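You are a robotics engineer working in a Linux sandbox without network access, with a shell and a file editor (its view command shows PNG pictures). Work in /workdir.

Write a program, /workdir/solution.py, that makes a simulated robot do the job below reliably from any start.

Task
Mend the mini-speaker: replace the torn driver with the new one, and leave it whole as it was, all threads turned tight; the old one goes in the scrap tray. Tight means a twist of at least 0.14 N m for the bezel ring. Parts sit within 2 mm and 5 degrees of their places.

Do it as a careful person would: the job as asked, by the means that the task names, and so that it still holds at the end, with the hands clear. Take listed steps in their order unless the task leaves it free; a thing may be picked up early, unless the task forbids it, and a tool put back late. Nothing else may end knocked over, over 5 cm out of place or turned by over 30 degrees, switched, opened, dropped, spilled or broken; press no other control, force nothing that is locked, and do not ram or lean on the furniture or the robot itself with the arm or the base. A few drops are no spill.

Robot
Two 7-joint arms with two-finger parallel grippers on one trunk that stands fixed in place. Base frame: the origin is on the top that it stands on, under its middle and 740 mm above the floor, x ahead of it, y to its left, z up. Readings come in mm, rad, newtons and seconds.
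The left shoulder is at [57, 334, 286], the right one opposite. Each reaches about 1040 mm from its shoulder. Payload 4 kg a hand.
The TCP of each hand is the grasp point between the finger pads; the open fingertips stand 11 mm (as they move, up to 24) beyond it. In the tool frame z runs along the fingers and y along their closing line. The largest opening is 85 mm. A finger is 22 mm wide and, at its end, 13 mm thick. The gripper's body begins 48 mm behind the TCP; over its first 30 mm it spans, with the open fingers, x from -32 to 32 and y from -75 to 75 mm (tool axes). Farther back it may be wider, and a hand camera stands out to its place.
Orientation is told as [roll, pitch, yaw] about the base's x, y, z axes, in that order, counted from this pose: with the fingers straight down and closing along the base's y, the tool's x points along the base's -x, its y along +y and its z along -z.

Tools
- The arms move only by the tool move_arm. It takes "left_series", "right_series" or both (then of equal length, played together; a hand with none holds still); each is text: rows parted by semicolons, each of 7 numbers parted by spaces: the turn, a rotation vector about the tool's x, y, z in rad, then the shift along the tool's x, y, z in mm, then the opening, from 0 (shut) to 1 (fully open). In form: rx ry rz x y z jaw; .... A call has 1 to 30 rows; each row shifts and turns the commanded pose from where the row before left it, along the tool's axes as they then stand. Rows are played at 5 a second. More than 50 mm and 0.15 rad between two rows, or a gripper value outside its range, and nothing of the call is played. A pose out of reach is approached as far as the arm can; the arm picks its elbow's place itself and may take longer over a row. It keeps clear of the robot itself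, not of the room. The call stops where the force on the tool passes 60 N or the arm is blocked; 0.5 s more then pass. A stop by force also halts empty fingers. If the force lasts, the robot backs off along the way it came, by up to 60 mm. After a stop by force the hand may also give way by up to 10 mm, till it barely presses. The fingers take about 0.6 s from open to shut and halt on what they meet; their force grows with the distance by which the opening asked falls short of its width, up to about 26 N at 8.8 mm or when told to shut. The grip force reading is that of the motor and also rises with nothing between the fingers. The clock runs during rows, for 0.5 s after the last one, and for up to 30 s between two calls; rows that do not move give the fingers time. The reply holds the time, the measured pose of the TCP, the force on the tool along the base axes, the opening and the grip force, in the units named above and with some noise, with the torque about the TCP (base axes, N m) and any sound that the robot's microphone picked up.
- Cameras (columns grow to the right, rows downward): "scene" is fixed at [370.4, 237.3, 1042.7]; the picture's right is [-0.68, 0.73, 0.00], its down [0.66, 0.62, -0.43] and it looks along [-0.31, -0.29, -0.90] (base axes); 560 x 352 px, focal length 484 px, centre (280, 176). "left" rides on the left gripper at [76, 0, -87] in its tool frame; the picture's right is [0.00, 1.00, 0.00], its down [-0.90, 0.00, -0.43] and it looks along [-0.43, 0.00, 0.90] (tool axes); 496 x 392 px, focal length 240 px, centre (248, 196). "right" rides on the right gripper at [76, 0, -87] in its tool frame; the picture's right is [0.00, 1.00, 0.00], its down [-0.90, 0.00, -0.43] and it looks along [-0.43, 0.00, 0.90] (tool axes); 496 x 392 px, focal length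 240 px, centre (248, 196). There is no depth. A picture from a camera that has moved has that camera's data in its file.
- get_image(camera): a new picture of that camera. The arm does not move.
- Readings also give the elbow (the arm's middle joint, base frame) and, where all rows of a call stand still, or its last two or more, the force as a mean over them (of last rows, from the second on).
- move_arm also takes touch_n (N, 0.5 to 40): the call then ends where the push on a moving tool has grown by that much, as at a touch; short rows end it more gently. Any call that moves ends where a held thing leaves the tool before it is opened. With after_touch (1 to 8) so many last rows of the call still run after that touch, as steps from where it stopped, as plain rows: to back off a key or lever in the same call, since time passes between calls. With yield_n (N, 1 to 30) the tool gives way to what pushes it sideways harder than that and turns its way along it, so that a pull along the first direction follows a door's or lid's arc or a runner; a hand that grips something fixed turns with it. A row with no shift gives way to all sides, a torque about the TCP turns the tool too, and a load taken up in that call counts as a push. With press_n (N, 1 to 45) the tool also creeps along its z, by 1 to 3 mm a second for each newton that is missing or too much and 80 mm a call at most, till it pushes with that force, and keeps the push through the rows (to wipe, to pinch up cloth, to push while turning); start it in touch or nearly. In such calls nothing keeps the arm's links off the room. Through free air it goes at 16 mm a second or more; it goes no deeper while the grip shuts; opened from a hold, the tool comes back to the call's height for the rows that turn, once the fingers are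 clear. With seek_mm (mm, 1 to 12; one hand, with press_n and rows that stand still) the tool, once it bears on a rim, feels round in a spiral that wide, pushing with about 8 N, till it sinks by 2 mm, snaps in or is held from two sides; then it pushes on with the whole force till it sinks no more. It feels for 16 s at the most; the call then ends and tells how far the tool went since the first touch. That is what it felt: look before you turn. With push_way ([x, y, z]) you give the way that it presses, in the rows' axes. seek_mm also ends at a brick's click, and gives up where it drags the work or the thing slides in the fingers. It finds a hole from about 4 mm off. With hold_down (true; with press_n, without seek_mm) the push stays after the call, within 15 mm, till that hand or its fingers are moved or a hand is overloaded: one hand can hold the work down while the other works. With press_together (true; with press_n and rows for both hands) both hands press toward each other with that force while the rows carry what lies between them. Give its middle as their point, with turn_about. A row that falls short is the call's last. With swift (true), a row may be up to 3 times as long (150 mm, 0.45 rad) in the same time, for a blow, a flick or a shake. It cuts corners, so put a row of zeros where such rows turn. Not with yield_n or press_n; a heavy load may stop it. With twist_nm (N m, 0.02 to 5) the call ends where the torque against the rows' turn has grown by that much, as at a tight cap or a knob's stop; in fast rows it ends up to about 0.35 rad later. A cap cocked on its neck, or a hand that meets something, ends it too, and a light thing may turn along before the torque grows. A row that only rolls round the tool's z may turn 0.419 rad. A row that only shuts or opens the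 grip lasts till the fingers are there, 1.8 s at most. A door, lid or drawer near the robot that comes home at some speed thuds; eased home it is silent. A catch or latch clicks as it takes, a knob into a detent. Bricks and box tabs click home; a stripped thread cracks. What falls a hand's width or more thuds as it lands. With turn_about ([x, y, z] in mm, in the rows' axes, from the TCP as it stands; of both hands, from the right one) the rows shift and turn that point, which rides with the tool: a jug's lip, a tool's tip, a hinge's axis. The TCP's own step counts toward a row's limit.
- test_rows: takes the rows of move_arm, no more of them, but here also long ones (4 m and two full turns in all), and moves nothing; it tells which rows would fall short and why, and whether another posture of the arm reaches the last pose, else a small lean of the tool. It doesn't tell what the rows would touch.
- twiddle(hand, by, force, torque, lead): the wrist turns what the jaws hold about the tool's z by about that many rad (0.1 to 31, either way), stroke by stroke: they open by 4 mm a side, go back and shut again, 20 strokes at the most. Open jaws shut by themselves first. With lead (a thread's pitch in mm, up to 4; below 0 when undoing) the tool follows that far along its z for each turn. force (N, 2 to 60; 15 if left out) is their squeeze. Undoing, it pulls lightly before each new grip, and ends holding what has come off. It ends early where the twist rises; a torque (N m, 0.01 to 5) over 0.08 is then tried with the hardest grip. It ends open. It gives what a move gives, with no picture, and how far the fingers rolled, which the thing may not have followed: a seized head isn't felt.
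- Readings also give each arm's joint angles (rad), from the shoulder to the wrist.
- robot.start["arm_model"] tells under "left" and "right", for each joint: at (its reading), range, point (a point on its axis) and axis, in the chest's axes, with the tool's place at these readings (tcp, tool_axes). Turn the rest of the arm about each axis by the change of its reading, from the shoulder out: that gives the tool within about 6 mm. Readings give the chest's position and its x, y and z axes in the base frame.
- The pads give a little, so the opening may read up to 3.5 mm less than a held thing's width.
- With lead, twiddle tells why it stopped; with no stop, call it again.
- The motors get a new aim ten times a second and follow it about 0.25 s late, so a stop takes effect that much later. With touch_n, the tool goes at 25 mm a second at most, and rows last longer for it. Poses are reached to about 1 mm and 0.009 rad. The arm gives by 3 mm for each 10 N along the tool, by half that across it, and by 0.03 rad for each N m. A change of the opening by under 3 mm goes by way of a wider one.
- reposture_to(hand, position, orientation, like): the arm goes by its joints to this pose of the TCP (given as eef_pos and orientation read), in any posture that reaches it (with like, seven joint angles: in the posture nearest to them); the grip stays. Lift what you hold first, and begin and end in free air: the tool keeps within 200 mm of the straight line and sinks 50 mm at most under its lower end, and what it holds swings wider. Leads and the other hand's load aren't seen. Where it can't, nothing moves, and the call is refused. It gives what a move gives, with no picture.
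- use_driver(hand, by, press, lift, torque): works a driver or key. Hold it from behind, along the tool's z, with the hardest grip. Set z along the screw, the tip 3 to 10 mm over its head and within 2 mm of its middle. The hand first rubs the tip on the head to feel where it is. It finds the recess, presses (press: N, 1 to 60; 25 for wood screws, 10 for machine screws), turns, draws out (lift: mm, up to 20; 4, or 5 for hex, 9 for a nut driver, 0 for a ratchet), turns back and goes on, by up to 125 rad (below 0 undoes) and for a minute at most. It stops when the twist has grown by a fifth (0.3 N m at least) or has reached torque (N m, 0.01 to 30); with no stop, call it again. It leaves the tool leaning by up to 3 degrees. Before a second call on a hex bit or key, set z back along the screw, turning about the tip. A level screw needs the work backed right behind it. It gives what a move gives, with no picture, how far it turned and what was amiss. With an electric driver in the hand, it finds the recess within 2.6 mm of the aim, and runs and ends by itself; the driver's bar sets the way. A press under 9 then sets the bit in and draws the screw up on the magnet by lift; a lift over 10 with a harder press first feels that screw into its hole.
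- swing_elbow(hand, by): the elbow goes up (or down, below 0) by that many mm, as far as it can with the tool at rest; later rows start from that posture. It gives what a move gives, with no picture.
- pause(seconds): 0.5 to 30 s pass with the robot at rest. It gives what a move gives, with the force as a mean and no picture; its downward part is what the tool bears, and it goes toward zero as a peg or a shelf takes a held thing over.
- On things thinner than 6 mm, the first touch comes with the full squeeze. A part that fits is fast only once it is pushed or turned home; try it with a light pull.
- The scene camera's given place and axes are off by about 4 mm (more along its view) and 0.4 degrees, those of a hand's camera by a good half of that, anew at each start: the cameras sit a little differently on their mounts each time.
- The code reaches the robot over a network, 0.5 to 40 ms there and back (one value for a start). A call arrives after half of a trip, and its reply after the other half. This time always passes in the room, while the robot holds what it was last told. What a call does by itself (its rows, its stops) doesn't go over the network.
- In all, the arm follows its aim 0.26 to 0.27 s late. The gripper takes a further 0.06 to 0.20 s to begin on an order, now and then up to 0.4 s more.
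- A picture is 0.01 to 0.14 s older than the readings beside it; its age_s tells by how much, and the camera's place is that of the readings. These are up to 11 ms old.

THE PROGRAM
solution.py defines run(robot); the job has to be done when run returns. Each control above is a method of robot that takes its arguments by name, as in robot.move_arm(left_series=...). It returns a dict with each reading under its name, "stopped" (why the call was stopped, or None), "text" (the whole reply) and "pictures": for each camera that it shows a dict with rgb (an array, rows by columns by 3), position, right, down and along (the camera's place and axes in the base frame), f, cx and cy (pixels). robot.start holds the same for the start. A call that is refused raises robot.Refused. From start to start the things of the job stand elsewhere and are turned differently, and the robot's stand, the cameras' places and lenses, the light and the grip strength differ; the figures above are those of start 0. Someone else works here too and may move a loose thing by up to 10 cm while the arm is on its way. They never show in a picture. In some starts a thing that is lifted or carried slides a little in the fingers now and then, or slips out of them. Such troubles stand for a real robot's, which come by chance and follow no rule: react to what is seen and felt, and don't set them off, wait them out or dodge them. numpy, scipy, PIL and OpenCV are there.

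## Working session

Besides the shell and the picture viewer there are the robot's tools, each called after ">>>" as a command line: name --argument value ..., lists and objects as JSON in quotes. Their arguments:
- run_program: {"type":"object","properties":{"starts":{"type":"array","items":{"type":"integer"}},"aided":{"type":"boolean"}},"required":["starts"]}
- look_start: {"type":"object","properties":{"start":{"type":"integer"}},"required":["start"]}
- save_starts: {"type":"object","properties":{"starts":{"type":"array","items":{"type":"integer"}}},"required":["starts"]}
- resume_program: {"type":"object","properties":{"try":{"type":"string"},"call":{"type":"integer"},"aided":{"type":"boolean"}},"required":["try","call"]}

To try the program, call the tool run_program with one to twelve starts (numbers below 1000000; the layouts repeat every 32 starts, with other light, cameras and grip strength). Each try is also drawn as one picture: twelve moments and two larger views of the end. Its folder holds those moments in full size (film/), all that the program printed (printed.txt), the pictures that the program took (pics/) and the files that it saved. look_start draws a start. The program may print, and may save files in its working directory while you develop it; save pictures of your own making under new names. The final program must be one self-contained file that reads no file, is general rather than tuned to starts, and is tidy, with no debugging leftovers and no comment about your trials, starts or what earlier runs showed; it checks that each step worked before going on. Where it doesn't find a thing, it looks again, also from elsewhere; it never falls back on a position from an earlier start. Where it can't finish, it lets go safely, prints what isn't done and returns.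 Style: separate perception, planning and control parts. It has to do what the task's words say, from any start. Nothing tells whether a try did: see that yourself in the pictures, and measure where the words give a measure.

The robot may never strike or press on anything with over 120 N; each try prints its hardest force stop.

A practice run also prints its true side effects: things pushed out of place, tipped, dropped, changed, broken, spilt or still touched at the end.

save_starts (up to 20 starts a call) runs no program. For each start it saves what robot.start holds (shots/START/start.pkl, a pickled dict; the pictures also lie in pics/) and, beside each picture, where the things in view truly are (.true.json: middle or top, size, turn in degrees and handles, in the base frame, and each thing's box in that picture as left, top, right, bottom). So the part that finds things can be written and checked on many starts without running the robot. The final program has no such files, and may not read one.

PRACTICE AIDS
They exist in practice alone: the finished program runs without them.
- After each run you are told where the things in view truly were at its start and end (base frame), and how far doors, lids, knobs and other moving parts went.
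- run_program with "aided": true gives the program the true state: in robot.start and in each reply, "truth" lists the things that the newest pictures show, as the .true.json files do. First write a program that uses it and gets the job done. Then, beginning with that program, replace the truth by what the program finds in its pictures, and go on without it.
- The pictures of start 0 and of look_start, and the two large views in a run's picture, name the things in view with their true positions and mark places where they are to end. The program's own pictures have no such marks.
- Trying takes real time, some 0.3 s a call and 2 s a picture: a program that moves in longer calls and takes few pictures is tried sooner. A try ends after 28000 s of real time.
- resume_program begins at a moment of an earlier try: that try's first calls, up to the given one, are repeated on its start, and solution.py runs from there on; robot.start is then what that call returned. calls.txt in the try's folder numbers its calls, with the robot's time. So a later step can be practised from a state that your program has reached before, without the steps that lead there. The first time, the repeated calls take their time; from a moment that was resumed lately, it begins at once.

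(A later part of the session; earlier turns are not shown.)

```bash
cd /workdir; cat src/d_arm.py; cat dev/hooks.py
```

```text
# =============================================================================
# Control
# =============================================================================

STIFFNESS = 2.5   # N for each mm that the tool is sent into what it touches


class Readings:
    """Makes the robot's calls and keeps their newest readings."""

    def __init__(self, robot):
        self.robot = robot
        self.values = dict(robot.start)

    def call(self, name, **arguments):
        reply = getattr(self.robot, name)(**arguments)
        self.values.update(reply)
        return reply["stopped"]


class Arm:
    """Moves one arm and its fingers."""

    def __init__(self, readings, hand):
        self.readings = readings
        self.hand = hand
        self.reach = Reach(readings.robot.start, hand)
        self.jaw = FULL_OPENING   # the opening that is asked for
        self.resisted = False     # whether the last turn ended at its twist

    def read(self, name):
        return self.readings.values[f"{self.hand}_{name}"]

    @property
    def pose(self):
        pose = np.array([*self.read("eef_pos"), *self.read("orientation")], float)
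        return self.reach.unwrap(pose, self.read("joint angles")[6])

    @property
    def opening(self):
        return self.read("width")

    @property
    def push(self):
        """The force with which the tool bears on what is under it."""
        return self.read("wrist_force")[2]

    def solids(self):
        pose, elbow = self.pose, np.array(self.read("elbow"), float)
        along = tool_axes(pose)[:, 2]
        return [Rod(self.reach.shoulder, elbow, 65.0),
                Rod(pose[:3] - 80 * along, pose[:3] - WRIST_LENGTH * along, 95.0)]

    def play(self, steps, **options):
        """Plays steps (turn and shift in the tool's axes); tells why they were stopped, if so."""
        jaw = min(self.jaw / FULL_OPENING, 1.0)
        rows = [" ".join(f"{value:.4f}" for value in (*step, jaw)) for step in steps]
        for first in range(0, len(rows), 30):
            series = {f"{self.hand}_series": "; ".join(rows[first:first + 30])}
            stopped = self.readings.call("move_arm", **series, **options)
            if stopped:
                return stopped
        return None

    def rest(self, rows=1):
        self.play(np.zeros((rows, 6)))

    def set_jaw(self, opening):
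        self.jaw = opening
        self.rest()

    def weight(self):
        self.rest(6)
        return -self.push

    def move(self, goal, shift=40.0, **options):
        """Goes straight to the goal; tells why it was stopped, if so."""
        start = self.pose
        poses = np.vstack([start, between(start, goal, shift, 0.14)])
        axes = tool_axes(poses)
        turns = Rotation.from_matrix(axes[:-1].transpose(0, 2, 1) @ axes[1:]).as_rotvec()
        shifts = np.einsum("nji,nj->ni", axes[:-1], np.diff(poses[:, :3], axis=0))
        return self.play(np.hstack([turns, shifts]), **options)

    def travel(self, goal, shift=40.0):
        """Goes to the goal through free air and makes sure that it got there."""
        for _ in range(3):
            if self.move(goal, shift):
                raise Setback(f"the {self.hand} arm was stopped on its way")
            error = self.pose - goal
            if np.linalg.norm(error[:3]) < 7 and np.abs(error[3:]).max() < 0.04:
                return
        raise Setback(f"the {self.hand} arm cannot reach where it should")

    def nudge(self, goal, **options):
        """A short move to the goal's height. Errors as small as the arm's own scatter are
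        corrected only in part, since correcting them fully would add to that scatter."""
        pose = self.pose
        error = goal - pose
        across = np.clip(np.linalg.norm(error[:2]) / 2.0, 0.3, 1.0)
        turning = np.clip(np.linalg.norm(error[3:]) / 0.025, 0.3, 1.0)
        return self.move(pose + error * [across, across, 1.0, *[turning] * 3], 3.5, **options)

    def home_in(self, goal, tolerance=0.6):
        """Corrects the pose until it is right; tells whether it touched something."""
        for _ in range(8):
            if np.linalg.norm((self.pose - goal) * [1, 1, 0.4, 25, 25, 5]) < tolerance:
                break
            if self.nudge(goal, touch_n=4):
                return True
        return False

    def feel_down(self, line, lowest, step=3.0):
        """Sinks along the vertical through a pose until it touches; tells whether it did."""
        for _ in range(math.ceil((self.pose[2] - lowest) / step) + 4):
            if self.pose[2] < lowest + 0.7:
                return False
            goal = at_height(line, max(self.pose[2] - step, lowest))
            if self.nudge(goal, touch_n=3) or self.push > 3:
                return True
        raise Setback(f"the {self.hand} arm cannot sink")

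    def ease_up(self, line, rise):
        """Rises along the vertical through a pose, in steps that keep close to it."""
        for z in np.linspace(0, rise, math.ceil(rise / 6) + 1)[1:] + self.pose[2]:
            if self.nudge(at_height(line, z)):
                raise Setback(f"the {self.hand} hand was stopped as it rose")

    def press(self, force):
        """Bears down with about this force, by pushing against the arm's own give."""
        for _ in range(4):
            missing = force - self.push
            if abs(missing) < 2.0:
                break
            rows = math.ceil(abs(missing) / STIFFNESS / 2)
            self.play([[0, 0, 0, 0, 0, missing / STIFFNESS / rows]] * rows)

    def lift_off(self):
        """Takes the fingertips off what they press on."""
        clear = self.pose[2] + 12.0
        for _ in range(4):
            rise = max(self.push, 0.0) / STIFFNESS + clear - self.pose[2]
            if rise < 3.0:
                break
            rows = math.ceil(rise / 4)
            self.play([[0, 0, 0, 0, 0, -rise / rows]] * rows)

    def turn(self, angle, step, twist=None):
        """Turns about the vertical as a ring on its thread does; returns how far it got."""
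        if abs(angle) < 0.05:
            return 0.0
        before, rows = self.pose[5], math.ceil(abs(angle) / step)
        row = [0, 0, -angle / rows, 0, 0, -angle / rows * THREAD_PITCH / (2 * math.pi)]
        stopped = self.play([row] * rows, **({"twist_nm": twist} if twist else {}))
        self.resisted = bool(stopped) and "torque" in stopped
        return self.pose[5] - before

    def picture(self):
        return self.readings.robot.get_image(camera=self.hand)["pictures"][self.hand]


# ---- development hooks
import pickle as _pk, traceback as _tb
np.set_printoptions(precision=2,suppress=True,linewidth=200)
_LOG=[]; _T={}; _F=open('notes.txt','w'); _ST={}
def note(*a):
    t=_ST['rd'].values['time'] if 'rd' in _ST else 0
    print('%6.1f'%t,*[('%.2f'%x if isinstance(x,float) else x) for x in a],file=_F,flush=True)
_ri=Readings.__init__
def _init(self,robot): _ri(self,robot); _ST['rd']=self
Readings.__init__=_init
_rc=Readings.call
_C=open('trace.txt','w')
def _call(self,name,**k):
    r=_rc(self,name,**k); h='left' if 'left_series' in k or k.get('hand')=='left' else 'right'; v=self.values
    print(v['time'],h[0],v[h+'_eef_pos'],v[h+'_orientation'],'F',v[h+'_wrist_force'],'M',v[h+'_moment'][2],'w',v[h+'_width'],'el',round(v[h+'_elbow'][2]),'q',np.round(v[h+'_joint angles'],1),{a:b for a,b in k.items() if 'series' not in a},(r or '')[:80],
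          ' / '.join(l for l in v['text'].split('\n') if not l.startswith(('left','right','chest','time','stopped'))),file=_C,flush=True)
    return r
Readings.call=_call
def _picture(self):
    r=self.readings.robot.get_image(camera=self.hand); _ST['pic']=dict(r['pictures'][self.hand]); _ST['truth']=r.get('truth',[])
    return r['pictures'][self.hand]
Arm.picture=_picture
_tv=Arm.travel
def _travel(self,goal,*a):
    try: _tv(self,goal,*a)
    except Setback as e:
        if 'cannot reach' in str(e):
            p=self.pose; A=tool_axes(p); row=np.r_[Rotation.from_matrix(A.T@tool_axes(goal)).as_rotvec(),(goal-p)[:3]@A,min(self.jaw/85,1)]
            note('SHORT',p,goal,self.read('joint angles'),self.readings.robot.test_rows(**{self.hand+'_series':' '.join('%.4f'%v for v in row)})['text'])
        raise
Arm.travel=_travel
_look=Worker.look
_NAMES={'speaker':'mini-speaker body'}
def _wlook(self):
    before={p.name:v for p,v in self.world.places.items()}; stack=[p.name for p in self.world.stack]
    seen=_look(self); T={t['name']:t for t in _ST['truth']}; o=[]
    for p,v in self.world.places.items():
        t=T.get(_NAMES.get(p.name,p.name))
        if p in seen: o.append('%s %s'%(p.name[:4],np.round(v,1))+(' err %s'%np.round(v[:2]-t['centre'][:2],1) if t else ''))
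        elif v is None: o.append(p.name[:4]+' LOST')
    if TRAY in seen: o.append('tray %s'%np.round(self.world.tray.centre))
    for n,t in T.items():
        if 'centre' in t and any(k in n for k in('body','bezel','cap','new d','torn d','tray')):
            c=np.array(t['centre']); old=_T.get(n); _T[n]=c
            if old is not None and np.linalg.norm(c-old)>12 and ('body' in n or 'tray' in n or ('new d' in n and c[2]<20 and old[2]<20)): o.append('MOVED %s %s->%s'%(n,old,c))
            if any(p.name==n and v is None for p,v in self.world.places.items()): o.append('TRUE %s %s'%(n,c))
        if 'centre' in t and any(k in n for k in('body','bezel','cap','new d','torn d')) and t.get('tilt',0)>4: o.append('TILT %s %s %s'%(n,t['centre'],t['tilt']))
    if self.load and self.load.part in SHAPES:
        l2,q=measure_load(self.load_view,self.load); o.append('LOAD %s d %s tilt %.3f q %.2f'%(self.load.part.name[:4],np.round(l2.foot-self.load.foot,1),l2.axis[0]-self.load.axis[0],q))
    note('look',len(_LOG),*o)
    ld=self.load
    _LOG.append(dict(pic=_ST['pic'],truth=_ST['truth'],hand=self.arm.hand,pose=self.arm.pose,opening=self.arm.opening,error=self.eye.error.copy(),calibrated=self.eye.calibrated,
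        load=ld and (ld.part.name,ld.foot,ld.axis,ld.width),before=before,stack=stack,after={p.name:v for p,v in self.world.places.items()},time=self.arm.readings.values['time'],in_tool=tuple(self.eye.in_tool)))
    return seen
Worker.look=_wlook
_run=run
def run(robot):
    _ti=Trouble.__init__
    def ti(self,*a): _ti(self,*a); note('TROUBLE',*a,[f.name for f in _tb.extract_stack()[-6:-1]])
    Trouble.__init__=ti
    try: _run(robot)
    finally: _pk.dump(_LOG,open('log.pkl','wb'))
```

```bash
cd /workdir; cat src/b_see.py
```

```text
# =============================================================================
# Perception
# =============================================================================

TABLE_COLOUR = np.array([0.845, 1.0, 0.865], np.float32)
FULL_CONTRAST = {"light": 0.16, "green": 0.04, "teal": 0.10}
GOOD_FIT = 0.72
WORK_AREA = (np.array([150.0, 0.0]), (220.0, 350.0))   # middle and half sides


def colour_cues(rgb):
    """Brightness, and how much greener and bluer than grey each pixel is."""
    red, green, blue = np.moveaxis(rgb, -1, 0)
    return {"light": (red + green + blue) / 3, "green": green - (red + blue) / 2,
            "teal": blue - red}


def balanced(rgb):
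    """The picture scaled so that the table, its greenest large surface, has its known colour."""
    rgb = np.asarray(rgb, np.float32)
    small = cv2.blur(rgb, (5, 5))[::4, ::4]
    cues = colour_cues(small)
    green = cues["green"] / (cues["light"] + 1)
    plain = (cues["light"] > 25) & (np.abs(cues["teal"]) < 0.3 * cues["light"]) & (green < 0.35)
    if plain.sum() < 50:
        return rgb / 128
    table = plain & (green > np.percentile(green[plain], 90) - 0.04)
    return rgb * TABLE_COLOUR / np.median(small[table], axis=0)


def colour_classes(rgb):
    """For each colour of the job, a picture of where it shows."""
    rgb = cv2.GaussianBlur(rgb, (0, 0), 0.8)
    cues = colour_cues(rgb)
    light = cues["light"]
    green, teal = cues["green"] / (light + 0.04), cues["teal"] / (light + 0.04)
    red = rgb[..., 0] > 1.75 * np.maximum(rgb[..., 1], rgb[..., 2]) + 0.05
    return {"table": (green > 0.085) & (green < 0.3) & (np.abs(teal) < 0.16) & (light > 0.2),
            "dark": (light < 0.62) & (green < 0.11) & (np.abs(teal) < 0.2),
            "metal": (light > 0.4) & (green < 0.1) & (np.abs(teal) < 0.15),
            "teal": teal > 0.2,
            "brown": (teal < -0.2) & (green < 0.1) & ~red,
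            "red": red}


class Camera(NamedTuple):
    position: np.ndarray
    axes: np.ndarray    # rows: right, down, along
    focal: float
    centre: np.ndarray

    def project(self, points):
        local = (points - self.position) @ self.axes.T
        return self.centre + self.focal * local[..., :2] / np.maximum(local[..., 2:], 1.0)

    def remounted(self, error):
        """The camera shifted (3 values) and turned (3 values) along its own axes."""
        turn = Rotation.from_rotvec(error[3:]).as_matrix()
        return self._replace(position=self.position + error[:3] @ self.axes,
                             axes=turn.T @ self.axes)

    def in_frame(self, origin, axes):
        """The same camera, told in another frame."""
        return self._replace(position=(self.position - origin) @ axes, axes=self.axes @ axes)


def camera_of(picture):
    return Camera(np.array(picture["position"], float),
                  np.array([picture[key] for key in ("right", "down", "along")], float),
                  picture["f"], np.array([picture["cx"], picture["cy"]]) - 0.5)


class View:
    """A picture with its camera, its colour cues and what the hand hides in it."""

    def __init__(self, rgb, camera):
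        rgb = balanced(rgb)
        self.camera = camera
        self.cues = colour_cues(cv2.GaussianBlur(rgb, (0, 0), 0.6))
        self.classes = colour_classes(rgb)
        self.clear = np.ones(rgb.shape[:2], np.uint8)

    def with_camera(self, camera):
        view = copy.copy(self)
        view.camera = camera
        return view

    def hide(self, points):
        """Marks the outline of a convex thing as hiding the picture."""
        pixels = np.clip(self.camera.project(points), -4000, 4000).round().astype(np.int32)
        outline = cv2.convexHull(pixels)
        self.clear = self.clear.copy()
        cv2.fillConvexPoly(self.clear, outline, 0)
        cv2.polylines(self.clear, [outline], True, 0, 5)

    def lookup(self, layer, pixels):
        """The layer's values at the nearest pixels; zero outside the picture."""
        columns, rows = np.moveaxis(np.rint(pixels).astype(int), -1, 0)
        inside = (rows >= 3) & (columns >= 3) & (rows < layer.shape[0] - 3) \
            & (columns < layer.shape[1] - 3)
        return layer[rows * inside, columns * inside] * inside

    def sample(self, cue, pixels):
        return ndimage.map_coordinates(self.cues[cue], [pixels[..., 1], pixels[..., 0]],
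                                       order=1, mode="nearest")

    def sees(self, points, solids=()):
        """Which points are in the picture, with neither the hand nor a solid before them."""
        seen = self.lookup(self.clear, self.camera.project(points)) > 0
        if solids:
            shares = np.linspace(0.0, 1.0, 28)[1:].reshape(-1, *[1] * points.ndim) ** 1.5
            rays = points + shares * (self.camera.position - points)
            for solid in solids:
                seen &= solid.gap(rays).min(axis=0) > 1.0
        return seen


class Rim(NamedTuple):
    """A circular edge of a part. Going outward in the picture, its cue rises or falls."""
    radius: float
    height: float
    cue: str
    rise: int
    side: int = 0        # it shows all round (0), only facing the camera (1) or only behind (-1)
    sharp: bool = True   # exact enough to measure by


class Band(NamedTuple):
    """A circle on a part's surface that has one colour."""
    radius: float
    height: float
    colour: str
    side: int = 0


class Shape(NamedTuple):
    """How a round thing looks. Its blinds are cylinders (radius, foot, top) that hide marks."""
    rims: tuple
    bands: tuple
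    blinds: tuple = ()


DRIVER_RIMS = (Rim(18.65, 27.0, "light", 1), Rim(23.5, 24.0, "green", 1, -1, sharp=False))
SHAPES = {
    RING: Shape((Rim(19.7, 30.0, "green", -1), Rim(29.4, 29.3, "green", 1)),
                (Band(22.5, 30.0, "metal"), Band(26.5, 30.0, "metal"))),
    CAP: Shape((Rim(23.7, 10.0, "light", 1, -1), Rim(23.7, 0.0, "light", 1, 1)),
               (Band(3.0, 10.0, "dark"), Band(12.0, 10.0, "dark"), Band(21.5, 10.0, "dark"))),
    NEW_DRIVER: Shape(DRIVER_RIMS + (Rim(4.2, 22.0, "light", -1, sharp=False),),
                      (Band(10.0, 25.0, "dark"), Band(15.0, 26.0, "dark"))),
    TORN_DRIVER: Shape(DRIVER_RIMS[:1] + (Rim(15.8, 26.0, "light", -1, sharp=False),),
                       (Band(3.0, 25.0, "brown"), Band(21.5, 25.0, "brown"))),
    SPEAKER: Shape((Rim(19.7, 76.0, "light", 1), Rim(29.4, 75.3, "green", 1),
                    Rim(29.5, 45.5, "teal", 1, 1, sharp=False)),
                   (Band(8.0, 74.0, "dark"), Band(14.0, 74.0, "dark"), Band(24.5, 76.0, "metal"),
                    Band(29.5, 30.0, "teal", 1))),
}
# The speaker without its ring, whatever else is on it.
OPEN_BODY = Shape((Rim(29.5, 46.0, "teal", -1), Rim(25.0, 46.0, "teal", 1, 1)),
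                  (Band(27.3, 46.0, "teal"),),
                  ((25.0, 46.0, 54.0), (24.0, 54.0, 73.0)))


def mark_points(mark, shape, feet, eye, count):
    """Points of a rim or band for each foot place, and which of them the shape itself shows."""
    angles = np.linspace(0, 2 * math.pi, count, endpoint=False)
    outward = np.stack([np.cos(angles), np.sin(angles), np.zeros(count)], axis=1)
    offsets = mark.radius * outward + [0, 0, mark.height]
    points = feet[..., None, :] + offsets
    sight = eye - points
    slope = sight[..., :2] / np.maximum(sight[..., 2:], 1.0)
    facing = (slope * outward[:, :2]).sum(axis=-1)
    shown = {0: np.ones_like(facing, bool), 1: facing > 0.08, -1: facing < 0.0}[mark.side]
    for radius, foot, top in shape.blinds:
        if mark.radius > radius + 0.5:
            nearest = -mark.radius * facing / ((slope ** 2).sum(axis=-1) + 1e-9)
            climb = np.clip(nearest, foot - mark.height, top - mark.height)
            passing = np.linalg.norm(offsets[:, :2] + climb[..., None] * slope, axis=-1)
            shown &= passing > radius + 1.2
    return points, outward, shown


def shares_of(values, shown):
    """Mean of the values that are shown, and a weight that falls where few are."""
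    count = shown.sum(axis=-1)
    return (values * shown).sum(axis=-1) / np.maximum(count, 1), \
        np.minimum(count / shown.shape[-1] / 0.3, 1.0)


def weighted_mean(shares):
    values, weights = np.array(shares).swapaxes(0, 1)
    return (values * weights).sum(axis=0) / np.maximum(weights.sum(axis=0), 0.6 * len(shares))


def band_shares(view, shape, feet, solids=()):
    shares = []
    for band in shape.bands:
        points, _, shown = mark_points(band, shape, feet, view.camera.position, 14)
        right = view.lookup(view.classes[band.colour], view.camera.project(points))
        shares.append(shares_of(right, shown & view.sees(points, solids)))
    return shares


def rim_shares(view, shape, feet, reach):
    """How well the contrast across each rim fits, judged from reach inside and outside it."""
    shares = []
    for rim in shape.rims:
        points, outward, shown = mark_points(rim, shape, feet, view.camera.position, 24)
        inner, outer = (view.camera.project(points + way * reach * outward) for way in (-1, 1))
        light = view.sample("light", inner) + view.sample("light", outer) + 0.1
        contrast = rim.rise * (view.sample(rim.cue, outer) - view.sample(rim.cue, inner)) / light
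        shares.append(shares_of(np.clip(contrast / FULL_CONTRAST[rim.cue], -1, 1),
                                shown & view.sees(points)))
    return shares


class Trace(NamedTuple):
    """Where the points of a rim were found in a picture."""
    offsets: np.ndarray   # the points, from the part's foot
    pixels: np.ndarray
    normals: np.ndarray
    looked_for: float     # share of the rim that was in sight
    found: float          # share of the rim that was found

    def misses(self, camera, foot, turn=np.eye(3)):
        pixels = camera.project(foot + self.offsets @ turn.T)
        return ((pixels - self.pixels) * self.normals).sum(axis=1)


def trace_rim(view, shape, rim, foot, reach, solids=(), turn=np.eye(3)):
    """Looks across a rim, reach pixels to either side, for the edge that it makes."""
    count = 72
    camera = view.camera.in_frame(foot, turn)
    offsets, outward, shown = mark_points(rim, shape, np.zeros(3), camera.position, count)
    shown &= view.sees(foot + offsets @ turn.T, solids)
    pixels = camera.project(offsets)
    along = np.roll(pixels, -1, axis=0) - np.roll(pixels, 1, axis=0)
    along /= np.linalg.norm(along, axis=1, keepdims=True) + 1e-9
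    normals = along[:, ::-1] * [1, -1]
    normals *= np.sign(((camera.project(offsets + outward) - pixels) * normals).sum())

    across = np.arange(-reach - 1.5, reach + 1.6, 0.5)
    grid = pixels[:, None, None] + across[:, None, None] * normals[:, None, None] \
        + np.array([-1.0, 0.0, 1.0])[:, None] * along[:, None, None]
    profile = view.sample(rim.cue, grid).mean(axis=2)
    light = 2 * view.sample("light", grid).mean(axis=(1, 2)) + 0.1
    slope = rim.rise * (profile[:, 4:] - profile[:, :-4])
    peak = slope[:, 1:-1].argmax(axis=1) + 1
    before, top, after = (slope[np.arange(count), peak + step] for step in (-1, 0, 1))
    found = shown & (top >= np.maximum(before, after)) \
        & (top / light > 0.3 * FULL_CONTRAST[rim.cue])
    shift = across[peak + 2] + 0.25 * (after - before) / np.maximum(2 * top - before - after, 1e-6)
    return Trace(offsets[found], (pixels + shift[:, None] * normals)[found], normals[found],
                 shown.mean(), found.mean())


def robust_fit(misses, start, spread, rounds=6):
    """The values near start (give or take spread) for which the misses, in pixels, are least."""
    values, spread = np.array(start, float), np.array(spread, float)
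    for _ in range(rounds):
        now = misses(values)
        slopes = np.stack([(misses(values + step) - now) / 1e-3
                           for step in 1e-3 * np.diag(spread)], axis=1)
        weights = 1.0 / (1.0 + (now / 0.5) ** 2)
        normal = slopes.T @ (slopes * weights[:, None]) + np.eye(len(values))
        pull = slopes.T @ (weights * now) + (values - start) / spread
        values = values - spread * np.linalg.solve(normal, pull)
    return values


class Sighting(NamedTuple):
    foot: np.ndarray
    quality: float   # 1 where every mark of the shape is seen in its place


def fit_quality(view, shape, foot, solids=(), turn=np.eye(3)):
    traces = [trace_rim(view, shape, rim, foot, 1.0 if rim.sharp else 2.0, solids, turn)
              for rim in shape.rims]
    rims = [(t.found / max(t.looked_for, 1e-3), min(t.looked_for / 0.3, 1.0)) for t in traces]
    return float(min(weighted_mean(rims),
                     0.2 + weighted_mean(band_shares(view, shape, foot, solids))))


def measure(view, shape, foot, solids=(), height_spread=0.05):
    """Fits a shape that is known to be within a few pixels of this foot place."""
    height = foot[2]
    for reach in (3.5, 2.0, 1.5):
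        traces = [trace_rim(view, shape, rim, foot, reach, solids)
                  for rim in shape.rims if rim.sharp]
        foot = robust_fit(
            lambda place: np.concatenate([t.misses(view.camera, place) for t in traces]),
            [foot[0], foot[1], height], [10.0, 10.0, height_spread])
    return Sighting(foot, fit_quality(view, shape, foot, solids))


def grid_around(centre, span, step):
    ticks = [np.arange(-half, half + step / 2, step) for half in np.broadcast_to(span, 2)]
    return np.stack(np.meshgrid(*ticks, indexing="ij"), axis=-1) + centre[:2]


def search(view, shape, feet, solids=(), height_spread=0.05):
    """Sightings of a shape at or near any of these foot places, the best first."""
    colour = weighted_mean(band_shares(view, shape, feet))
    likely = np.argsort(-colour)[:4000]
    feet = feet[likely]
    score = colour[likely] + 2 * weighted_mean(rim_shares(view, shape, feet, 2.0))
    sightings = []
    while len(sightings) < 4 and score.max() > 1.0:
        foot = feet[score.argmax()]
        score[np.linalg.norm(feet - foot, axis=1) < 12] = 0
        sightings.append(measure(view, shape, foot, solids, height_spread))
    return sorted(sightings, key=lambda sighting: -sighting.quality)


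def find_tray(view, solids):
    """The red tray, as the rectangle that covers most red and least else; None if not seen."""
    step = 2.5
    places = grid_around(*WORK_AREA, step)
    points = np.dstack([places, np.full(places.shape[:2], TRAY_HEIGHT)])
    seen = view.sees(points)
    red = view.lookup(view.classes["red"], view.camera.project(points)) & seen
    near = ndimage.binary_dilation(red, iterations=16) & seen
    seen[near] = view.sees(points[near], solids)
    evidence = np.where(red, 1.0, -1.0).astype(np.float32) * seen
    window = grid_around(np.zeros(2), 85.0, step)
    best_score, best = 0.0, None
    for turn in np.arange(0, math.pi, math.pi / 36):
        cover = Tray(np.zeros(2), TRAY_SIZE, turn, TRAY_HEIGHT).inset(window) > 0
        scores = cv2.filter2D(evidence, -1, cover.astype(np.float32) / cover.sum(),
                              borderType=cv2.BORDER_CONSTANT)
        if scores.max() > best_score:
            best_score = scores.max()
            best = Tray(places[scores > best_score - 0.005].mean(axis=0), TRAY_SIZE, turn,
                        TRAY_HEIGHT)
    return best if best_score > 0.4 else None


class Eye:
    """One hand's camera, and the error of its mount."""

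    MOUNT_SPREAD = (3.0, 3.0, 6.0, 0.005, 0.005, 0.005)

    def __init__(self, start, hand):
        pose = np.array([*start[f"{hand}_eef_pos"], *start[f"{hand}_orientation"]], float)
        self.in_tool = camera_of(start["pictures"][hand]).in_frame(pose[:3], tool_axes(pose))
        self.error = np.zeros(6)
        self.calibrated = False

    def views(self, picture, opening, load):
        """The picture as a view of the room, and as a view of the load in the tool frame."""
        of_load = View(picture["rgb"], self.in_tool.remounted(self.error))
        for box in hand_boxes(opening)[:7]:
            of_load.hide(np.array(list(itertools.product(*box)), float))
        of_room = of_load.with_camera(of_load.camera)
        if load:
            of_room.hide(load.rims([0, load.part.height]))
        return of_room.with_camera(camera_of(picture).remounted(self.error)), of_load

    def calibrate(self, sightings, shape, height, solids):
        """Finds the mount's error from (view, foot) pairs of one thing that stood still.

        Tells whether the views then agree on the thing's place."""
        traced = [(view.camera, trace_rim(view, shape, rim, foot, 1.5, solids))
                  for view, foot in sightings for rim in shape.rims if rim.sharp]

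        def misses(values):
            foot = np.append(values[6:], height)
            return [trace.misses(camera.remounted(values[:6]), foot) for camera, trace in traced]

        place = np.mean([foot[:2] for _, foot in sightings], axis=0)
        values = robust_fit(lambda values: np.concatenate(misses(values)),
                            [*np.zeros(6), *place], [*self.MOUNT_SPREAD, 20.0, 20.0], rounds=20)
        if max(np.abs(miss).mean() for miss in misses(values) if len(miss) > 15) < 0.9:
            self.error, self.calibrated = self.error + values[:6], True
        return self.calibrated


def measure_load(view, load):
    """Where the load sits in the fingers now, with the quality of that fit."""
    shape = SHAPES[load.part]

    def frame(tilt):
        return Rotation.from_rotvec([0.0, tilt, 0.0]).as_matrix() @ FINGERS_DOWN

    values = np.append(load.foot, math.atan2(-load.axis[0], -load.axis[2]))
    expected = values.copy()
    for reach in (5.0, 3.0, 1.5):
        traces = [trace_rim(view, shape, rim, values[:3], reach, (), frame(values[3]))
                  for rim in shape.rims if rim.sharp]
        values = robust_fit(
            lambda v: np.concatenate([t.misses(view.camera, v[:3], frame(v[3])) for t in traces]),
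            expected, [3.0, 1.0, 2.0, 0.03])
    upright = view.with_camera(view.camera.in_frame(values[:3], frame(values[3])))
    return (Load(load.part, values[:3], frame(values[3])[:, 2], load.width),
            fit_quality(upright, shape, np.zeros(3)))


class TableMap:
    """Where the table was seen bare, and where something unknown stands on it."""

    STEP = 5.0
    SLOPE = 2.2       # unknown things are taken to rise this steeply, as the leaflet does
    TALLEST = 275.0

    def __init__(self):
        self.places = grid_around(np.array([200.0, 0.0]), (400.0, 500.0), self.STEP)
        self.bare = np.zeros(self.places.shape[:2], bool)
        self.covered = np.zeros_like(self.bare)
        self.explained = np.zeros_like(self.bare)
        self.depth = np.full(self.bare.shape, 1000.0)

    def note(self, view, solids, tray):
        points = np.dstack([self.places, np.zeros(self.bare.shape)])
        framed = view.sees(points)
        green = view.lookup(view.classes["table"], view.camera.project(points)) & framed
        self.bare |= green
        rest = framed & ~self.bare
        shaded = np.zeros_like(rest)
        shaded[rest] = ~view.sees(points[rest], solids)
        shaded = ndimage.binary_dilation(shaded, iterations=2)
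        self.explained |= shaded
        self.covered |= rest & ~shaded
        if tray:
            self.explained |= tray.inset(points) > -10
            self.covered &= tray.inset(points) <= -10
        unknown = ~self.bare & (self.covered | ~self.explained)
        unknown = ndimage.binary_opening(unknown, np.ones((4, 4)), border_value=1)
        self.depth = self.STEP * (ndimage.distance_transform_edt(unknown)
                                  - ndimage.distance_transform_edt(~unknown))

    def at(self, layer, points):
        cells = np.rint((points[..., :2] - self.places[0, 0]) / self.STEP).astype(int)
        cells = np.clip(cells, 0, np.array(layer.shape) - 1)
        return layer[cells[..., 0], cells[..., 1]]

    def gap(self, points):
        over = points[..., 2] - self.SLOPE * self.at(self.depth, points)
        return np.maximum(over / math.hypot(1, self.SLOPE), points[..., 2] - self.TALLEST)

    def bare_radius(self, points):
        """How far around these places the table is bare."""
        bare = ndimage.binary_closing(self.bare, np.ones((3, 3)))
        return self.at(self.STEP * ndimage.distance_transform_edt(bare), points)


class World:
    """What is known about the things on the table; each new picture corrects it."""

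    def __init__(self):
        self.stack = [TORN_DRIVER, CAP, RING]              # on the speaker, from below
        self.places = {SPEAKER: None, NEW_DRIVER: None}    # feet of the loose things, if known
        self.tray = None
        self.table = TableMap()
        self.idle_arm = []

    def height_of(self, part):
        if part is not SPEAKER:
            return part.height
        return self.stack[-1].seat + self.stack[-1].height if self.stack else NECK_HEIGHT

    def shape_of(self, part):
        return OPEN_BODY if part is SPEAKER and RING not in self.stack else SHAPES[part]

    def solids(self, ignore=()):
        solids = [Cylinder(foot[:2], part.radius, foot[2] + self.height_of(part))
                  for part, foot in self.places.items() if foot is not None and part not in ignore]
        return [*ROBOT_BODY, *solids, *([self.tray] if self.tray else [])]

    def obstacles(self, ignore=()):
        return [*self.solids(ignore), self.table, *self.idle_arm]

    def in_tray(self, part):
        foot = self.places.get(part)
        return foot is not None and self.tray is not None and self.tray.inset(foot) > 15

    def floor(self, centre, span):
        """Places on the table or in the tray, within span of a centre."""
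        places = grid_around(centre, span, 2.5).reshape(-1, 2)
        inside = self.tray.inset(places) > 0 if self.tray else np.zeros(len(places))
        return np.column_stack([places, TRAY_FLOOR * inside])

    def sight(self, view, part, feet, height_spread):
        """The part's foot, if it is seen standing free near one of these places."""
        solids = self.solids([part])
        for foot, quality in search(view, self.shape_of(part), feet, solids, height_spread):
            free = all(solid.gap(foot) > part.radius - 12 for solid in solids)
            if quality > GOOD_FIT and free:
                return foot
        return None

    def seated(self, view, part):
        """Where the part's foot is from its seat on the speaker, if it is seen about there."""
        seat = np.append(self.places[SPEAKER][:2], part.seat)
        foot, quality = measure(view, SHAPES[part], seat, self.solids([SPEAKER]), 1.5)
        return foot - seat if quality > GOOD_FIT else None

    def follow(self, view, part, height_spread):
        """Corrects a part's place from a view, and tells whether it shows there."""
        foot = self.places[part]
        if foot is not None:
            top = Cylinder(foot, part.radius, foot[2] + self.height_of(part)).top_rim()
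            in_sight = view.sees(top, self.solids([part])).mean()
            if in_sight < 0.3:
                return False
            foot = self.sight(view, part, self.floor(foot, 10.0), height_spread)
            if foot is None and in_sight < 0.9:
                return False
        if foot is None:
            foot = self.sight(view, part, self.floor(*WORK_AREA), height_spread)
        self.places[part] = foot
        return foot is not None

    def fell_back(self, view, part):
        """Whether a lost part shows in its seat on the speaker."""
        if self.places[SPEAKER] is None or self.height_of(SPEAKER) > part.seat + part.lead_in + 1:
            return False
        offset = self.seated(view, part)
        return offset is not None and np.linalg.norm(offset) < 3.0

    def update(self, view, calibrated):
        """Corrects the places from a view, and returns the things that it shows."""
        seen = set()
        for part in [part for part, foot in self.places.items() if foot is None]:
            if part is not SPEAKER and self.fell_back(view, part):
                self.stack.append(part)
                del self.places[part]
        tray = find_tray(view, [solid for solid in self.solids() if solid is not self.tray])
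        if tray:
            self.tray = tray
            seen.add(TRAY)
        for part in self.places:
            on_thread = part is SPEAKER and RING in self.stack
            if self.follow(view, part, 6.0 if not calibrated else 2.0 if on_thread else 0.05):
                seen.add(part)
        self.table.note(view, self.solids(), self.tray)
        return seen
```

```bash
cd /workdir; cat src/c_plan.py; cat dev/e10.py; cat dev/sm.py
```

```text
# =============================================================================
# Planning
# =============================================================================

MARGIN = 10.0         # room that is wanted between hand and surroundings
LEAST_MARGIN = 2.0    # room without which a pose is not used
CLEAR_HEIGHT = 86.0   # above any loose thing, wherever it may have been moved
YAW_STEP = math.pi / 18
TURNING_OPENING = 49.0   # the fingertips then stand on the ring's top face


def grip_opening(part):
    return 2 * part.radius + 16


def release_opening(part):
    return 2 * part.radius + 9


def hand_points(opening, load=None):
    """Points on the outside of the hand and of its load, in the tool frame."""
    clouds = []
    for box in hand_boxes(opening):
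        spacing = 13.0 if box[2][0] > -80 else 26.0
        ticks = [np.linspace(lo, hi, int(math.ceil((hi - lo) / spacing)) + 1) for lo, hi in box]
        grid = np.array(list(itertools.product(*ticks)))
        on_face = np.isclose(grid[:, :, None], np.array(box, float)).any(axis=2)
        clouds.append(grid[on_face.sum(axis=1) >= 2])
    if load:
        clouds.append(load.rims(np.linspace(0, load.part.height, 4)))
    return np.vstack(clouds)


# The arm keeps clear of the robot itself as if the fingers were always wide open.
OPEN_FINGERS = np.array([[x, side * y, z] for side in (-1, 1) for x in (-12, 12)
                         for y, z in ((56, 10), (66, -27), (75, -42), (75, -78))], float)


def between(start, end, shift, turn):
    """Poses from start (left out) to end in equal steps of at most this shift and turn."""
    change = end - start
    count = max(1, math.ceil(max(np.linalg.norm(change[:3]) / shift,
                                 np.linalg.norm(change[3:]) / turn)))
    return start + np.arange(1, count + 1)[:, None] / count * change


class Reach:
    """Which poses one arm reaches with ease."""

    def __init__(self, start, hand):
        self.side = 1 if hand == "left" else -1
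        self.shoulder = np.add(start["arm_model"][hand]["point"][1], start["chest position"])

    def wrist(self, poses):
        return poses[..., :3] - WRIST_LENGTH * tool_axes(poses)[..., 2] - self.shoulder

    def bearing(self, poses):
        wrist = self.wrist(poses)
        return np.arctan2(wrist[..., 1], wrist[..., 0])

    def spare(self, poses):
        """How far the wrist is from being too near to the shoulder, or too far from it."""
        span = np.linalg.norm(self.wrist(poses), axis=-1)
        return np.minimum(span - 258.0, 690.0 - span)

    def yaws(self, xy):
        """The yaws at this place that leave the last joint well inside its range."""
        bearing = self.bearing(pose_at(xy, 0, 0))
        low, high = sorted(bearing + self.side * np.array([0.45, 5.0]))
        return np.arange(math.ceil(low / YAW_STEP), math.floor(high / YAW_STEP) + 1) * YAW_STEP

    def unwrap(self, pose, last_joint):
        """The same pose, with the yaw counted as the last joint is wound."""
        rough = self.bearing(pose) + self.side * (math.pi - last_joint)
        return np.append(pose[:5], rough + wrapped(pose[5] - rough))


class Planner:
    """Chooses poses and ways for one hand among the things on the table."""

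    def __init__(self, reach, world):
        self.reach = reach
        self.world = world

    def room(self, poses, points, ignore=()):
        """For each pose, how far the points stay from all that is not to be touched."""
        poses = np.atleast_2d(poses)
        cloud, fingers = (np.einsum("nij,kj->nki", tool_axes(poses), some) + poses[:, None, :3]
                          for some in (points, OPEN_FINGERS))
        gaps = [solid.gap(cloud).min(axis=1) for solid in self.world.obstacles(ignore)]
        gaps += [solid.gap(fingers).min(axis=1) for solid in ROBOT_BODY
                 if not isinstance(solid, Block)]
        return np.min(gaps + [self.reach.spare(poses) + MARGIN], axis=0)

    def column_room(self, poses, rise, points, ignore=()):
        """The same, for hands that go straight up from these poses by rise."""
        lifts = np.linspace(0, rise, int(rise // 25) + 2)
        return np.min([self.room(raised(poses, lift), points, ignore) for lift in lifts], axis=0)

    def route(self, start, goal, points, ignore=()):
        """The shortest of a family of ways (up, across, down) that keeps its distance."""
        ends = self.room([start, goal], points, ignore)
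        wanted = min(MARGIN, ends.min() - 1.0)
        hanging = -min((points @ tool_axes(pose)[2]).min() for pose in (start, goal))
        lowest = hanging + CLEAR_HEIGHT if distance(start, goal) > 25 else 0.0
        best_room, best_way = -math.inf, None
        for way in sorted(self.ways(start, goal, lowest), key=self.way_cost):
            poses = np.vstack([between(a, b, 12.0, 0.15) for a, b in zip(way, way[1:])])
            room = self.room(poses[::4], points, ignore).min()
            if room > best_room:
                room = self.room(poses, points, ignore).min()
            if room > best_room:
                best_room, best_way = room, way
            if room >= wanted:
                break
        if best_room < min(LEAST_MARGIN, wanted):
            raise Setback("there is no free way for the hand")
        return [b for a, b in zip(best_way, best_way[1:]) if not np.allclose(a, b, atol=1e-3)]

    @staticmethod
    def ways(start, goal, lowest):
        corners = [(start + goal)[:2] / 2 + [ahead, 0] for ahead in (0, 45, 90, 140)]
        corners += [np.array([x, y], float) for x in (140, 190) for y in (-120, 0, 120)]
        for z in [lowest] + [z for z in (135, 170, 220, 330) if z > lowest + 10]:
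            up, over = at_height(start, max(start[2], z)), at_height(goal, max(goal[2], z))
            yield [start, up, over, goal]
            yield [start, up, np.append(up[:3], over[3:]), over, goal]
            yield [start, up, np.append(over[:3], up[3:]), over, goal]
            for xy in corners:
                leaving, arriving = np.r_[xy, up[2:]], np.r_[xy, over[2:]]
                yield [start, up, (leaving + arriving) / 2, over, goal]
                yield [start, up, leaving, arriving, over, goal]

    @staticmethod
    def way_cost(way):
        steps = np.abs(np.diff(way, axis=0))
        return np.hypot(steps[:, 0], steps[:, 1]).sum() + 2 * steps[:, 2].sum() + 10 * len(way)

    def best_pose(self, poses, room, cost, what):
        """The cheapest of the poses, where lack of room counts as cost."""
        if room.max() < LEAST_MARGIN:
            raise Setback(f"the hand has no room to {what}")
        cost = cost + 0.6 * np.maximum(MARGIN - room, 0) + 0.03 * np.maximum(30 - room, 0)
        return poses[np.where(room < LEAST_MARGIN, math.inf, cost).argmin()]

    def view_cost(self, poses, target, rise):
        """A cost for poses from above which the camera would see the target badly."""
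        eyes = raised(poses, rise)[:, :3] + tool_axes(poses) @ [76.0, 0.0, -87.0]
        rim = Cylinder(target, 25.0, target[2]).top_rim()[::2]
        shares = np.linspace(0.1, 1.0, 12)[:, None, None, None]
        rays = rim + shares * (eyes[:, None] - rim)
        hidden = np.min([solid.gap(rays).min(axis=0) for solid in ROBOT_BODY], axis=0) < 2
        return 6.0 * hidden.mean(axis=1)

    def grip_pose(self, part, foot, yaw, ignore, leans=(0.0, 0.17, -0.17, 0.34, -0.34)):
        """How to grip a part whose foot is here, best at about this yaw."""
        poses = np.array([pose_at(foot, foot[2] + part.tips + 11 * abs(lean), y, pitch=lean)
                          for y in self.reach.yaws(foot) for lean in leans])
        poses[:, :3] -= tip_length(2 * part.radius) * tool_axes(poses)[..., 2]
        room = self.column_room(poses, 60.0, hand_points(grip_opening(part)), ignore)
        cost = 0.3 * np.abs(poses[:, 5] - yaw) + 20 * np.abs(poses[:, 4]) \
            + self.view_cost(poses, foot + [0, 0, part.height], 60.0)
        return self.best_pose(poses, room, cost, f"grip the {part.name}")

    def setting_poses(self, load, foot, lean=0.0):
        """For each yaw, the pose that has the load's foot here and the load upright.

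        With a lean, the load's top leans away from the arm's shoulder by that much."""
        pitch = math.atan2(load.axis[0], -load.axis[2])
        outward = self.reach.bearing(pose_at(foot, 0, 0))
        poses = np.array([pose_at(foot, foot[2], yaw, -lean * math.sin(outward - yaw),
                                  pitch + lean * math.cos(outward - yaw))
                          for yaw in self.reach.yaws(foot)])
        poses[:, :3] -= tool_axes(poses) @ load.foot
        return poses

    def setting_room(self, poses, load, ignore=()):
        return self.column_room(poses, 50.0, hand_points(release_opening(load.part), load), ignore)

    def seating_pose(self, load, foot, yaw):
        """How to set the load on the speaker, best at about this yaw."""
        poses = self.setting_poses(load, foot)
        cost = 0.3 * np.abs(poses[:, 5] - yaw) \
            + self.view_cost(poses, np.append(foot[:2], SHOULDER_HEIGHT), 55.0)
        room = self.column_room(poses, 50.0, hand_points(release_opening(load.part)), [SPEAKER])
        return self.best_pose(poses, room, cost, f"put the {load.part.name} on")

    def aside_pose(self, load, near, yaw, also_for=None):
        """How to lay the load on a bare spot of the table near a place."""
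        spots = grid_around(*WORK_AREA, 10.0).reshape(-1, 2)
        feet = np.column_stack([spots, np.zeros(len(spots))])
        space = np.min([self.world.table.bare_radius(feet)]
                       + [solid.gap(feet) for solid in self.world.solids()], axis=0)
        space -= load.part.radius
        upright = np.column_stack([spots, np.zeros((len(spots), 4))])
        spare = np.min([reach.spare(raised(upright, 25.0))
                        for reach in (self.reach, also_for or self.reach)], axis=0)
        from_robot = np.min([solid.gap(feet) for solid in ROBOT_BODY], axis=0)
        cost = np.linalg.norm(spots - near[:2], axis=1) + 2.5 * np.maximum(50 - space, 0) \
            + np.maximum(50 - spare, 0) + np.maximum(120 - from_robot, 0)
        usable = np.flatnonzero((space > 15) & (spare > 0))
        for index in usable[np.argsort(cost[usable])][:40]:
            poses = self.setting_poses(load, feet[index])
            room = self.setting_room(poses, load)
            if (room > MARGIN).sum() >= 3:
                return self.best_pose(poses, room, 0.3 * np.abs(poses[:, 5] - yaw), "let go")
        raise Trouble(f"there is no bare spot for the {load.part.name}")

    def scrap_pose(self, load, yaw):
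        """How to lay the load in the tray: in its middle and upright, as far as the arm allows."""
        tray = self.world.tray
        spots = grid_around(tray.centre, 24.0, 12.0).reshape(-1, 2)
        spots = spots[tray.inset(spots) > TRAY_WALL + load.part.radius + 6]
        poses, cost = [], []
        for spot, lean in itertools.product(spots, (0.0, 0.08, 0.16, 0.24, 0.32, 0.42)):
            foot = np.append(spot, TRAY_FLOOR + load.part.radius * lean)
            some = self.setting_poses(load, foot, lean)[::2]
            some = some[self.reach.spare(some) > 0]
            poses.extend(some)
            cost.extend(0.08 * distance(spot, tray.centre) + 12 * lean
                        + 0.3 * np.abs(some[:, 5] - yaw))
        if not poses:
            raise Trouble("the tray is out of reach")
        cheapest = np.argsort(cost)[:250]
        poses, cost = np.array(poses)[cheapest], np.array(cost)[cheapest]
        return self.best_pose(poses, self.setting_room(poses, load), cost, "reach into the tray")

    def turning_range(self, xy):
        """The widest range of yaws through which the fingertips can turn the ring here."""
        yaws = self.reach.yaws(xy)
        poses = np.array([pose_at(xy, SPEAKER.height + tip_length(TURNING_OPENING), yaw)
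                          for yaw in yaws])
        free = self.column_room(poses, 20.0, hand_points(TURNING_OPENING), [SPEAKER]) > 6.0
        runs, count = ndimage.label(free)
        if not count:
            return yaws[0], yaws[0]
        widest = yaws[runs == 1 + np.bincount(runs)[1:].argmax()]
        return widest[0], widest[-1]

    def roomier_place(self, foot):
        """A place close by where the speaker's ring turns through a wide range; None if here."""
        best, best_score = None, min(np.ptp(self.turning_range(foot)), 2.2)
        if best_score >= 2.2:
            return None
        for reach, angle in itertools.product((20.0, 30.0, 40.0), np.arange(12) * math.pi / 6):
            place = foot + reach * np.array([math.cos(angle), math.sin(angle), 0.0])
            space = min(solid.gap(place) for solid in self.world.obstacles([SPEAKER]))
            if space > SPEAKER.radius + 8:
                score = min(np.ptp(self.turning_range(place)), 3.2) - 0.02 * reach
                if score > best_score:
                    best, best_score = place, score
        return best
from vis import *
P={p.name:p for p in (S.RING,S.CAP,S.NEW_DRIVER,S.TORN_DRIVER,S.SPEAKER)}
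D=pickle.load(open('dev/loads.pkl','rb')); out={}
for x in D:
    e=x['e']; ld=S.Load(P[e['load'][0]],*e['load'][1:])
    if ld.part is S.SPEAKER or ld.part is S.TORN_DRIVER: continue
    st=pickle.load(open('shots/%d/start.pkl'%(int(x['f'].split('start')[-1])%32),'rb'))
    eye=S.Eye(st,e['hand']); eye.in_tool=S.Camera(*e['in_tool']); eye.error=e['error']
    v,lv=eye.views(e['pic'],e['opening'],ld)
    tilt=np.arctan2(-ld.axis[0],-ld.axis[2]); fr=S.Rotation.from_rotvec([0,tilt,0]).as_matrix()@S.FINGERS_DOWN
    up=lv.with_camera(lv.camera.in_frame(ld.foot,fr)); dz=np.arange(-9,12.1,.5); feet=np.outer(-dz,[0,0,1.])
    sh=S.SHAPES[ld.part]
    sc=S.weighted_mean(S.rim_shares(up,sh,feet,1.0))+.5*S.weighted_mean(S.band_shares(up,sh,feet))
    k=sc.argmax(); out.setdefault(ld.part.name,[]).append('%s:%.1f/%.1f(%.2f,%.2f)'%(x['f'][5:].replace('_start','_'),dz[k],x['d'][2]+1.14*x['d'][0],sc[k],sc[np.abs(dz)<=1].max()))
for k,v in out.items(): print(k,' '.join(v))
import sys,re,glob,pickle,numpy as np
v='-v' in sys.argv
for f in sorted([f for a in sys.argv[1:] if a!='-v' for f in glob.glob(f'runs/{a}*')],key=lambda f:(f[:8],int(f.split('start')[-1]))):
    try: lines=open(f+'/notes.txt').read().split('\n')
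    except OSError: continue
    o=[]; tight=[]
    for l in lines:
        l=l.strip(); t=l.split(' ')[0]
        if 'TROUBLE' in l or 'SHORT' in l or 'NOTE' in l: o.append(l[:260])
        for m in re.finditer(r'(MOVED [^\]]*\]->\[[^\]]*\]|TILT [^\]]*\] \d+|TRUE [^\]]*\])',l):
            if not(m[1].startswith('TILT') and 'LOAD' in l) and (not o or m[1] not in ' '.join(o)): o.append(t+' '+m[1])
        if v and re.search(r' (seat|seated|load) ',l): o.append(l[:200])
        m=re.search(r'turned (\S+) (True|False) \[.*, (\S+)\] (\S+)',l)
        if m: tight.append('%s%s/%s/%s'%(m[1],'!' if m[2]=='True' else '',m[3],m[4]))
    print(f[5:],'|',' '.join(tight[-5:]))
    for l in o: print('    ',re.sub(r'\s+',' ',l))
```

```bash
cd /workdir; ls runs | tail -60 | tr '\n' ' '; echo; grep -h " seat \| seated " runs/02[3-9]*/notes.txt runs/03*/notes.txt | sed 's/^ *[0-9.]* //' | awk '{printf "%s; ", $0} NR%2==0{print ""}' | sort | cut -c1-110 | head -120
```

```text
016_start8 017_start8 018_start8 019_start0 019_start10 019_start14 019_start6 020_start8 021_start2 021_start3 021_start8 022_start3 023_start3 024_start3 025_start3 026_start0 026_start1 026_start2 026_start3 026_start4 026_start8 027_start0 027_start1 027_start2 027_start3 027_start5 027_start6 027_start7 027_start9 028_start7 029_start5 030_start10 030_start11 030_start7 030_start9 031_start10 031_start7 032_start10 032_start11 032_start7 032_start9 033_start10 033_start11 033_start7 034_start0 034_start10 034_start11 034_start7 034_start9 035_start0 035_start10 035_start11 035_start12 035_start13 035_start7 036_start15 036_start16 036_start17 036_start19 036_start22 
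seat bezel ring [ 0.03  0.25 -0.1 ] -0.80; seated None; 
seat bezel ring [ 0.09 -0.37  0.4 ] -0.10; seated None; 
seat bezel ring [ 0.12 -0.06  3.21] 0.20; seated None; 
seat bezel ring [ 0.3  -0.08  0.  ] -0.40; seated None; 
seat bezel ring [ 0.31  0.1  -0.09] 0.70; seated None; 
seat bezel ring [ 0.4  -0.28  0.3 ] 0.60; seated None; 
seat bezel ring [ 0.43 -0.13  0.2 ] -0.40; seated None; 
seat bezel ring [ 0.46 -0.32  0.2 ] -1.10; seated None; 
seat bezel ring [ 0.53 -0.01  0.21] 1.40; seated None; 
seat bezel ring [ 0.54 -0.28  3.21] -0.30; seated None; 
seat bezel ring [-0.09 -0.24  0.1 ] 0.70; seated None; 
seat bezel ring [-0.1 -0.1  0.2] 0.10; seated None; 
seat bezel ring [-0.14  0.04  0.4 ] -0.60; seated None; 
seat bezel ring [-0.2  -0.77  0.2 ] 0.20; seated None; 
seat bezel ring [-0.26  0.07  0.3 ] 0.80; seated None; 
seat bezel ring [-0.27 -0.04  0.31] 0.00; seated None; 
seat bezel ring [-0.3   0.43 -0.1 ] -0.20; seated None; 
seat bezel ring [-0.32  0.8   0.2 ] -0.80; seated None; 
seat bezel ring [-0.35 -0.47  0.2 ] -0.20; seated None; 
seat bezel ring [-0.39 -0.28  0.1 ] -0.20; seated None; 
seat bezel ring [-0.42  0.07 -0.1 ] 0.00; seated None; 
seat bezel ring [-0.45 -0.35  0.11] 0.60; seated None; 
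seat bezel ring [-0.49 -0.68  3.9 ] 0.10; seated None; 
seat bezel ring [-0.54 -0.78 -0.1 ] 0.80; seated None; 
seat bezel ring [-0.57  0.15  0.2 ] 0.50; seated None; 
seat bezel ring [-0.74 -0.43  0.3 ] -0.10; seated None; 
seat bezel ring [-0.9  -0.27  0.1 ] 0.60; seated None; 
seat bezel ring [0.07 0.05 3.01] 3.10; seated None; 
seat bezel ring [0.08 0.17 0.3 ] 0.60; seated None; 
seat bezel ring [0.29 0.03 0.21] -0.40; seated None; 
seat bezel ring [0.55 0.44 0.  ] 1.00; seated None; 
seat mesh cap [ 0.05  0.25 -0.2 ] -0.20; seated [-0.96  0.13 -1.36]; 
seat mesh cap [ 0.18 -0.07  0.2 ] -0.30; seated [ 1.04  0.41 -1.66]; 
seat mesh cap [ 0.23 -0.2  -3.3 ] 1.00; TROUBLE the mesh cap does not go into its seat ['run', 'run', 'work', 
seat mesh cap [ 0.31  0.41 -3.9 ] 1.10; TROUBLE the mesh cap does not go into its seat ['run', 'run', 'work', 
seat mesh cap [ 0.36  0.91 -0.  ] 0.70; seated [-0.16  0.94 -1.12]; 
seat mesh cap [ 0.38  0.96 -3.7 ] 0.50; seated [ 0.3   0.56 -1.06]; 
seat mesh cap [ 0.49  0.09 -0.2 ] 0.70; seated [-0.37 -0.08 -1.41]; 
seat mesh cap [ 0.55  0.59 -4.  ] 1.00; TROUBLE the mesh cap does not go into its seat ['run', 'run', 'work', 
seat mesh cap [ 0.79 -0.86 -3.7 ] 0.10; TROUBLE the mesh cap does not go into its seat ['run', 'run', 'work', 
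seat mesh cap [ 0.8  -0.32 -0.  ] 0.90; seated [ 0.59  0.24 -1.26]; 
seat mesh cap [ 1.09  0.19 -3.4 ] -0.20; TROUBLE the mesh cap does not go into its seat ['run', 'run', 'work',
seat mesh cap [-0.02 -0.38 -3.9 ] -0.20; TROUBLE the mesh cap does not go into its seat ['run', 'run', 'work',
seat mesh cap [-0.05 -0.58 -3.5 ] 1.70; TROUBLE the mesh cap does not go into its seat ['run', 'run', 'work', 
seat mesh cap [-0.11 -0.31  0.7 ] 1.00; seated [ 1.35 -0.14 -1.7 ]; 
seat mesh cap [-0.14  0.32 -3.8 ] -0.40; seated [-1.23  0.12 -1.37]; 
seat mesh cap [-0.15 -0.13 -0.1 ] 0.40; seated [ 0.57 -0.23 -1.38]; 
seat mesh cap [-0.19 -0.03 -3.7 ] 1.60; TROUBLE the mesh cap does not go into its seat ['run', 'run', 'work', 
seat mesh cap [-0.21 -0.66 -0.6 ] 0.90; seated [ 0.62 -0.55 -1.18]; 
seat mesh cap [-0.37 -0.32  0.09] -0.40; seated [-1.08 -0.69 -1.24]; 
seat mesh cap [-0.4  -0.45 -0.21] -0.50; seated [ 0.12 -0.58 -1.23]; 
seat mesh cap [-0.43  0.41  0.  ] 0.60; seated [ 0.88  0.61 -1.37]; 
seat mesh cap [-0.62  0.01  0.2 ] 0.50; seated [-0.05  0.29 -0.97]; 
seat mesh cap [0.12 0.03 0.09] 0.40; seated [-0.09  0.57 -1.33]; 
seat new driver [ 0.02 -0.62 -0.1 ] 0.00; seated [-0.   -0.21  0.49]; 
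seat new driver [ 0.26 -0.3   8.  ] -0.40; TROUBLE the new driver does not go into its seat ['run', 'run', 'wo
seat new driver [ 0.49 -0.15  8.  ] 0.60; TROUBLE the new driver does not go into its seat ['run', 'run', 'wor
seat new driver [ 0.83 -0.26  0.  ] 0.30; seated [0.47 0.11 0.17]; 
seat new driver [-0.07 -0.46  0.2 ] 0.20; seated [-0.04 -0.5   0.57]; 
seat new driver [-0.09  0.15  0.21] 0.60; seated [-0.81  0.48  1.11]; 
seat new driver [-0.15  0.08 -0.09] 0.50; seated [0.09 0.36 0.89]; 
seat new driver [-0.27  0.57  0.  ] 0.60; seated [-0.02  0.33  0.05]; 
seat new driver [-0.28 -0.29  8.1 ] -0.60; TROUBLE the new driver does not go into its seat ['run', 'run', 'wo
seat new driver [-0.34 -0.06  8.1 ] -0.10; TROUBLE the new driver does not go into its seat ['run', 'run', 'wo
seat new driver [-0.41 -0.15  0.1 ] 0.40; seated [-0.11  0.46  0.63]; 
seat new driver [-0.42 -0.2   7.9 ] 0.90; TROUBLE the new driver does not go into its seat ['run', 'run', 'wor
seat new driver [-0.42 -0.22  0.2 ] -0.30; seated [0.01 0.29 0.69]; 
seat new driver [-0.45 -0.17 -0.  ] 0.70; seated [-0.14 -0.5   0.28]; 
seat new driver [-0.52 -0.87 -0.  ] -0.10; seated [-0.62 -0.1  -0.15]; 
seat new driver [-0.53 -0.84 -0.1 ] 1.80; seated [-0.3  -0.37  0.17]; 
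seat new driver [-0.85 -0.01 -0.1 ] 0.20; seated [-0.62  0.38 -0.15]; 
seat new driver [0.02 0.39 0.2 ] 0.00; seated [-0.05  0.54  0.3 ]; 
seat new driver [0.2  0.12 0.1 ] 0.10; seated [-0.32  0.21  0.49]; 
seat new driver [0.42 0.11 7.7 ] 1.10; TROUBLE the new driver does not go into its seat ['run', 'run', 'work',
seat new driver [0.46 0.13 8.  ] 0.10; TROUBLE the new driver does not go into its seat ['run', 'run', 'work',
seat new driver [0.49 0.28 0.  ] -0.30; seated [ 0.07 -0.19  0.76]; 
```

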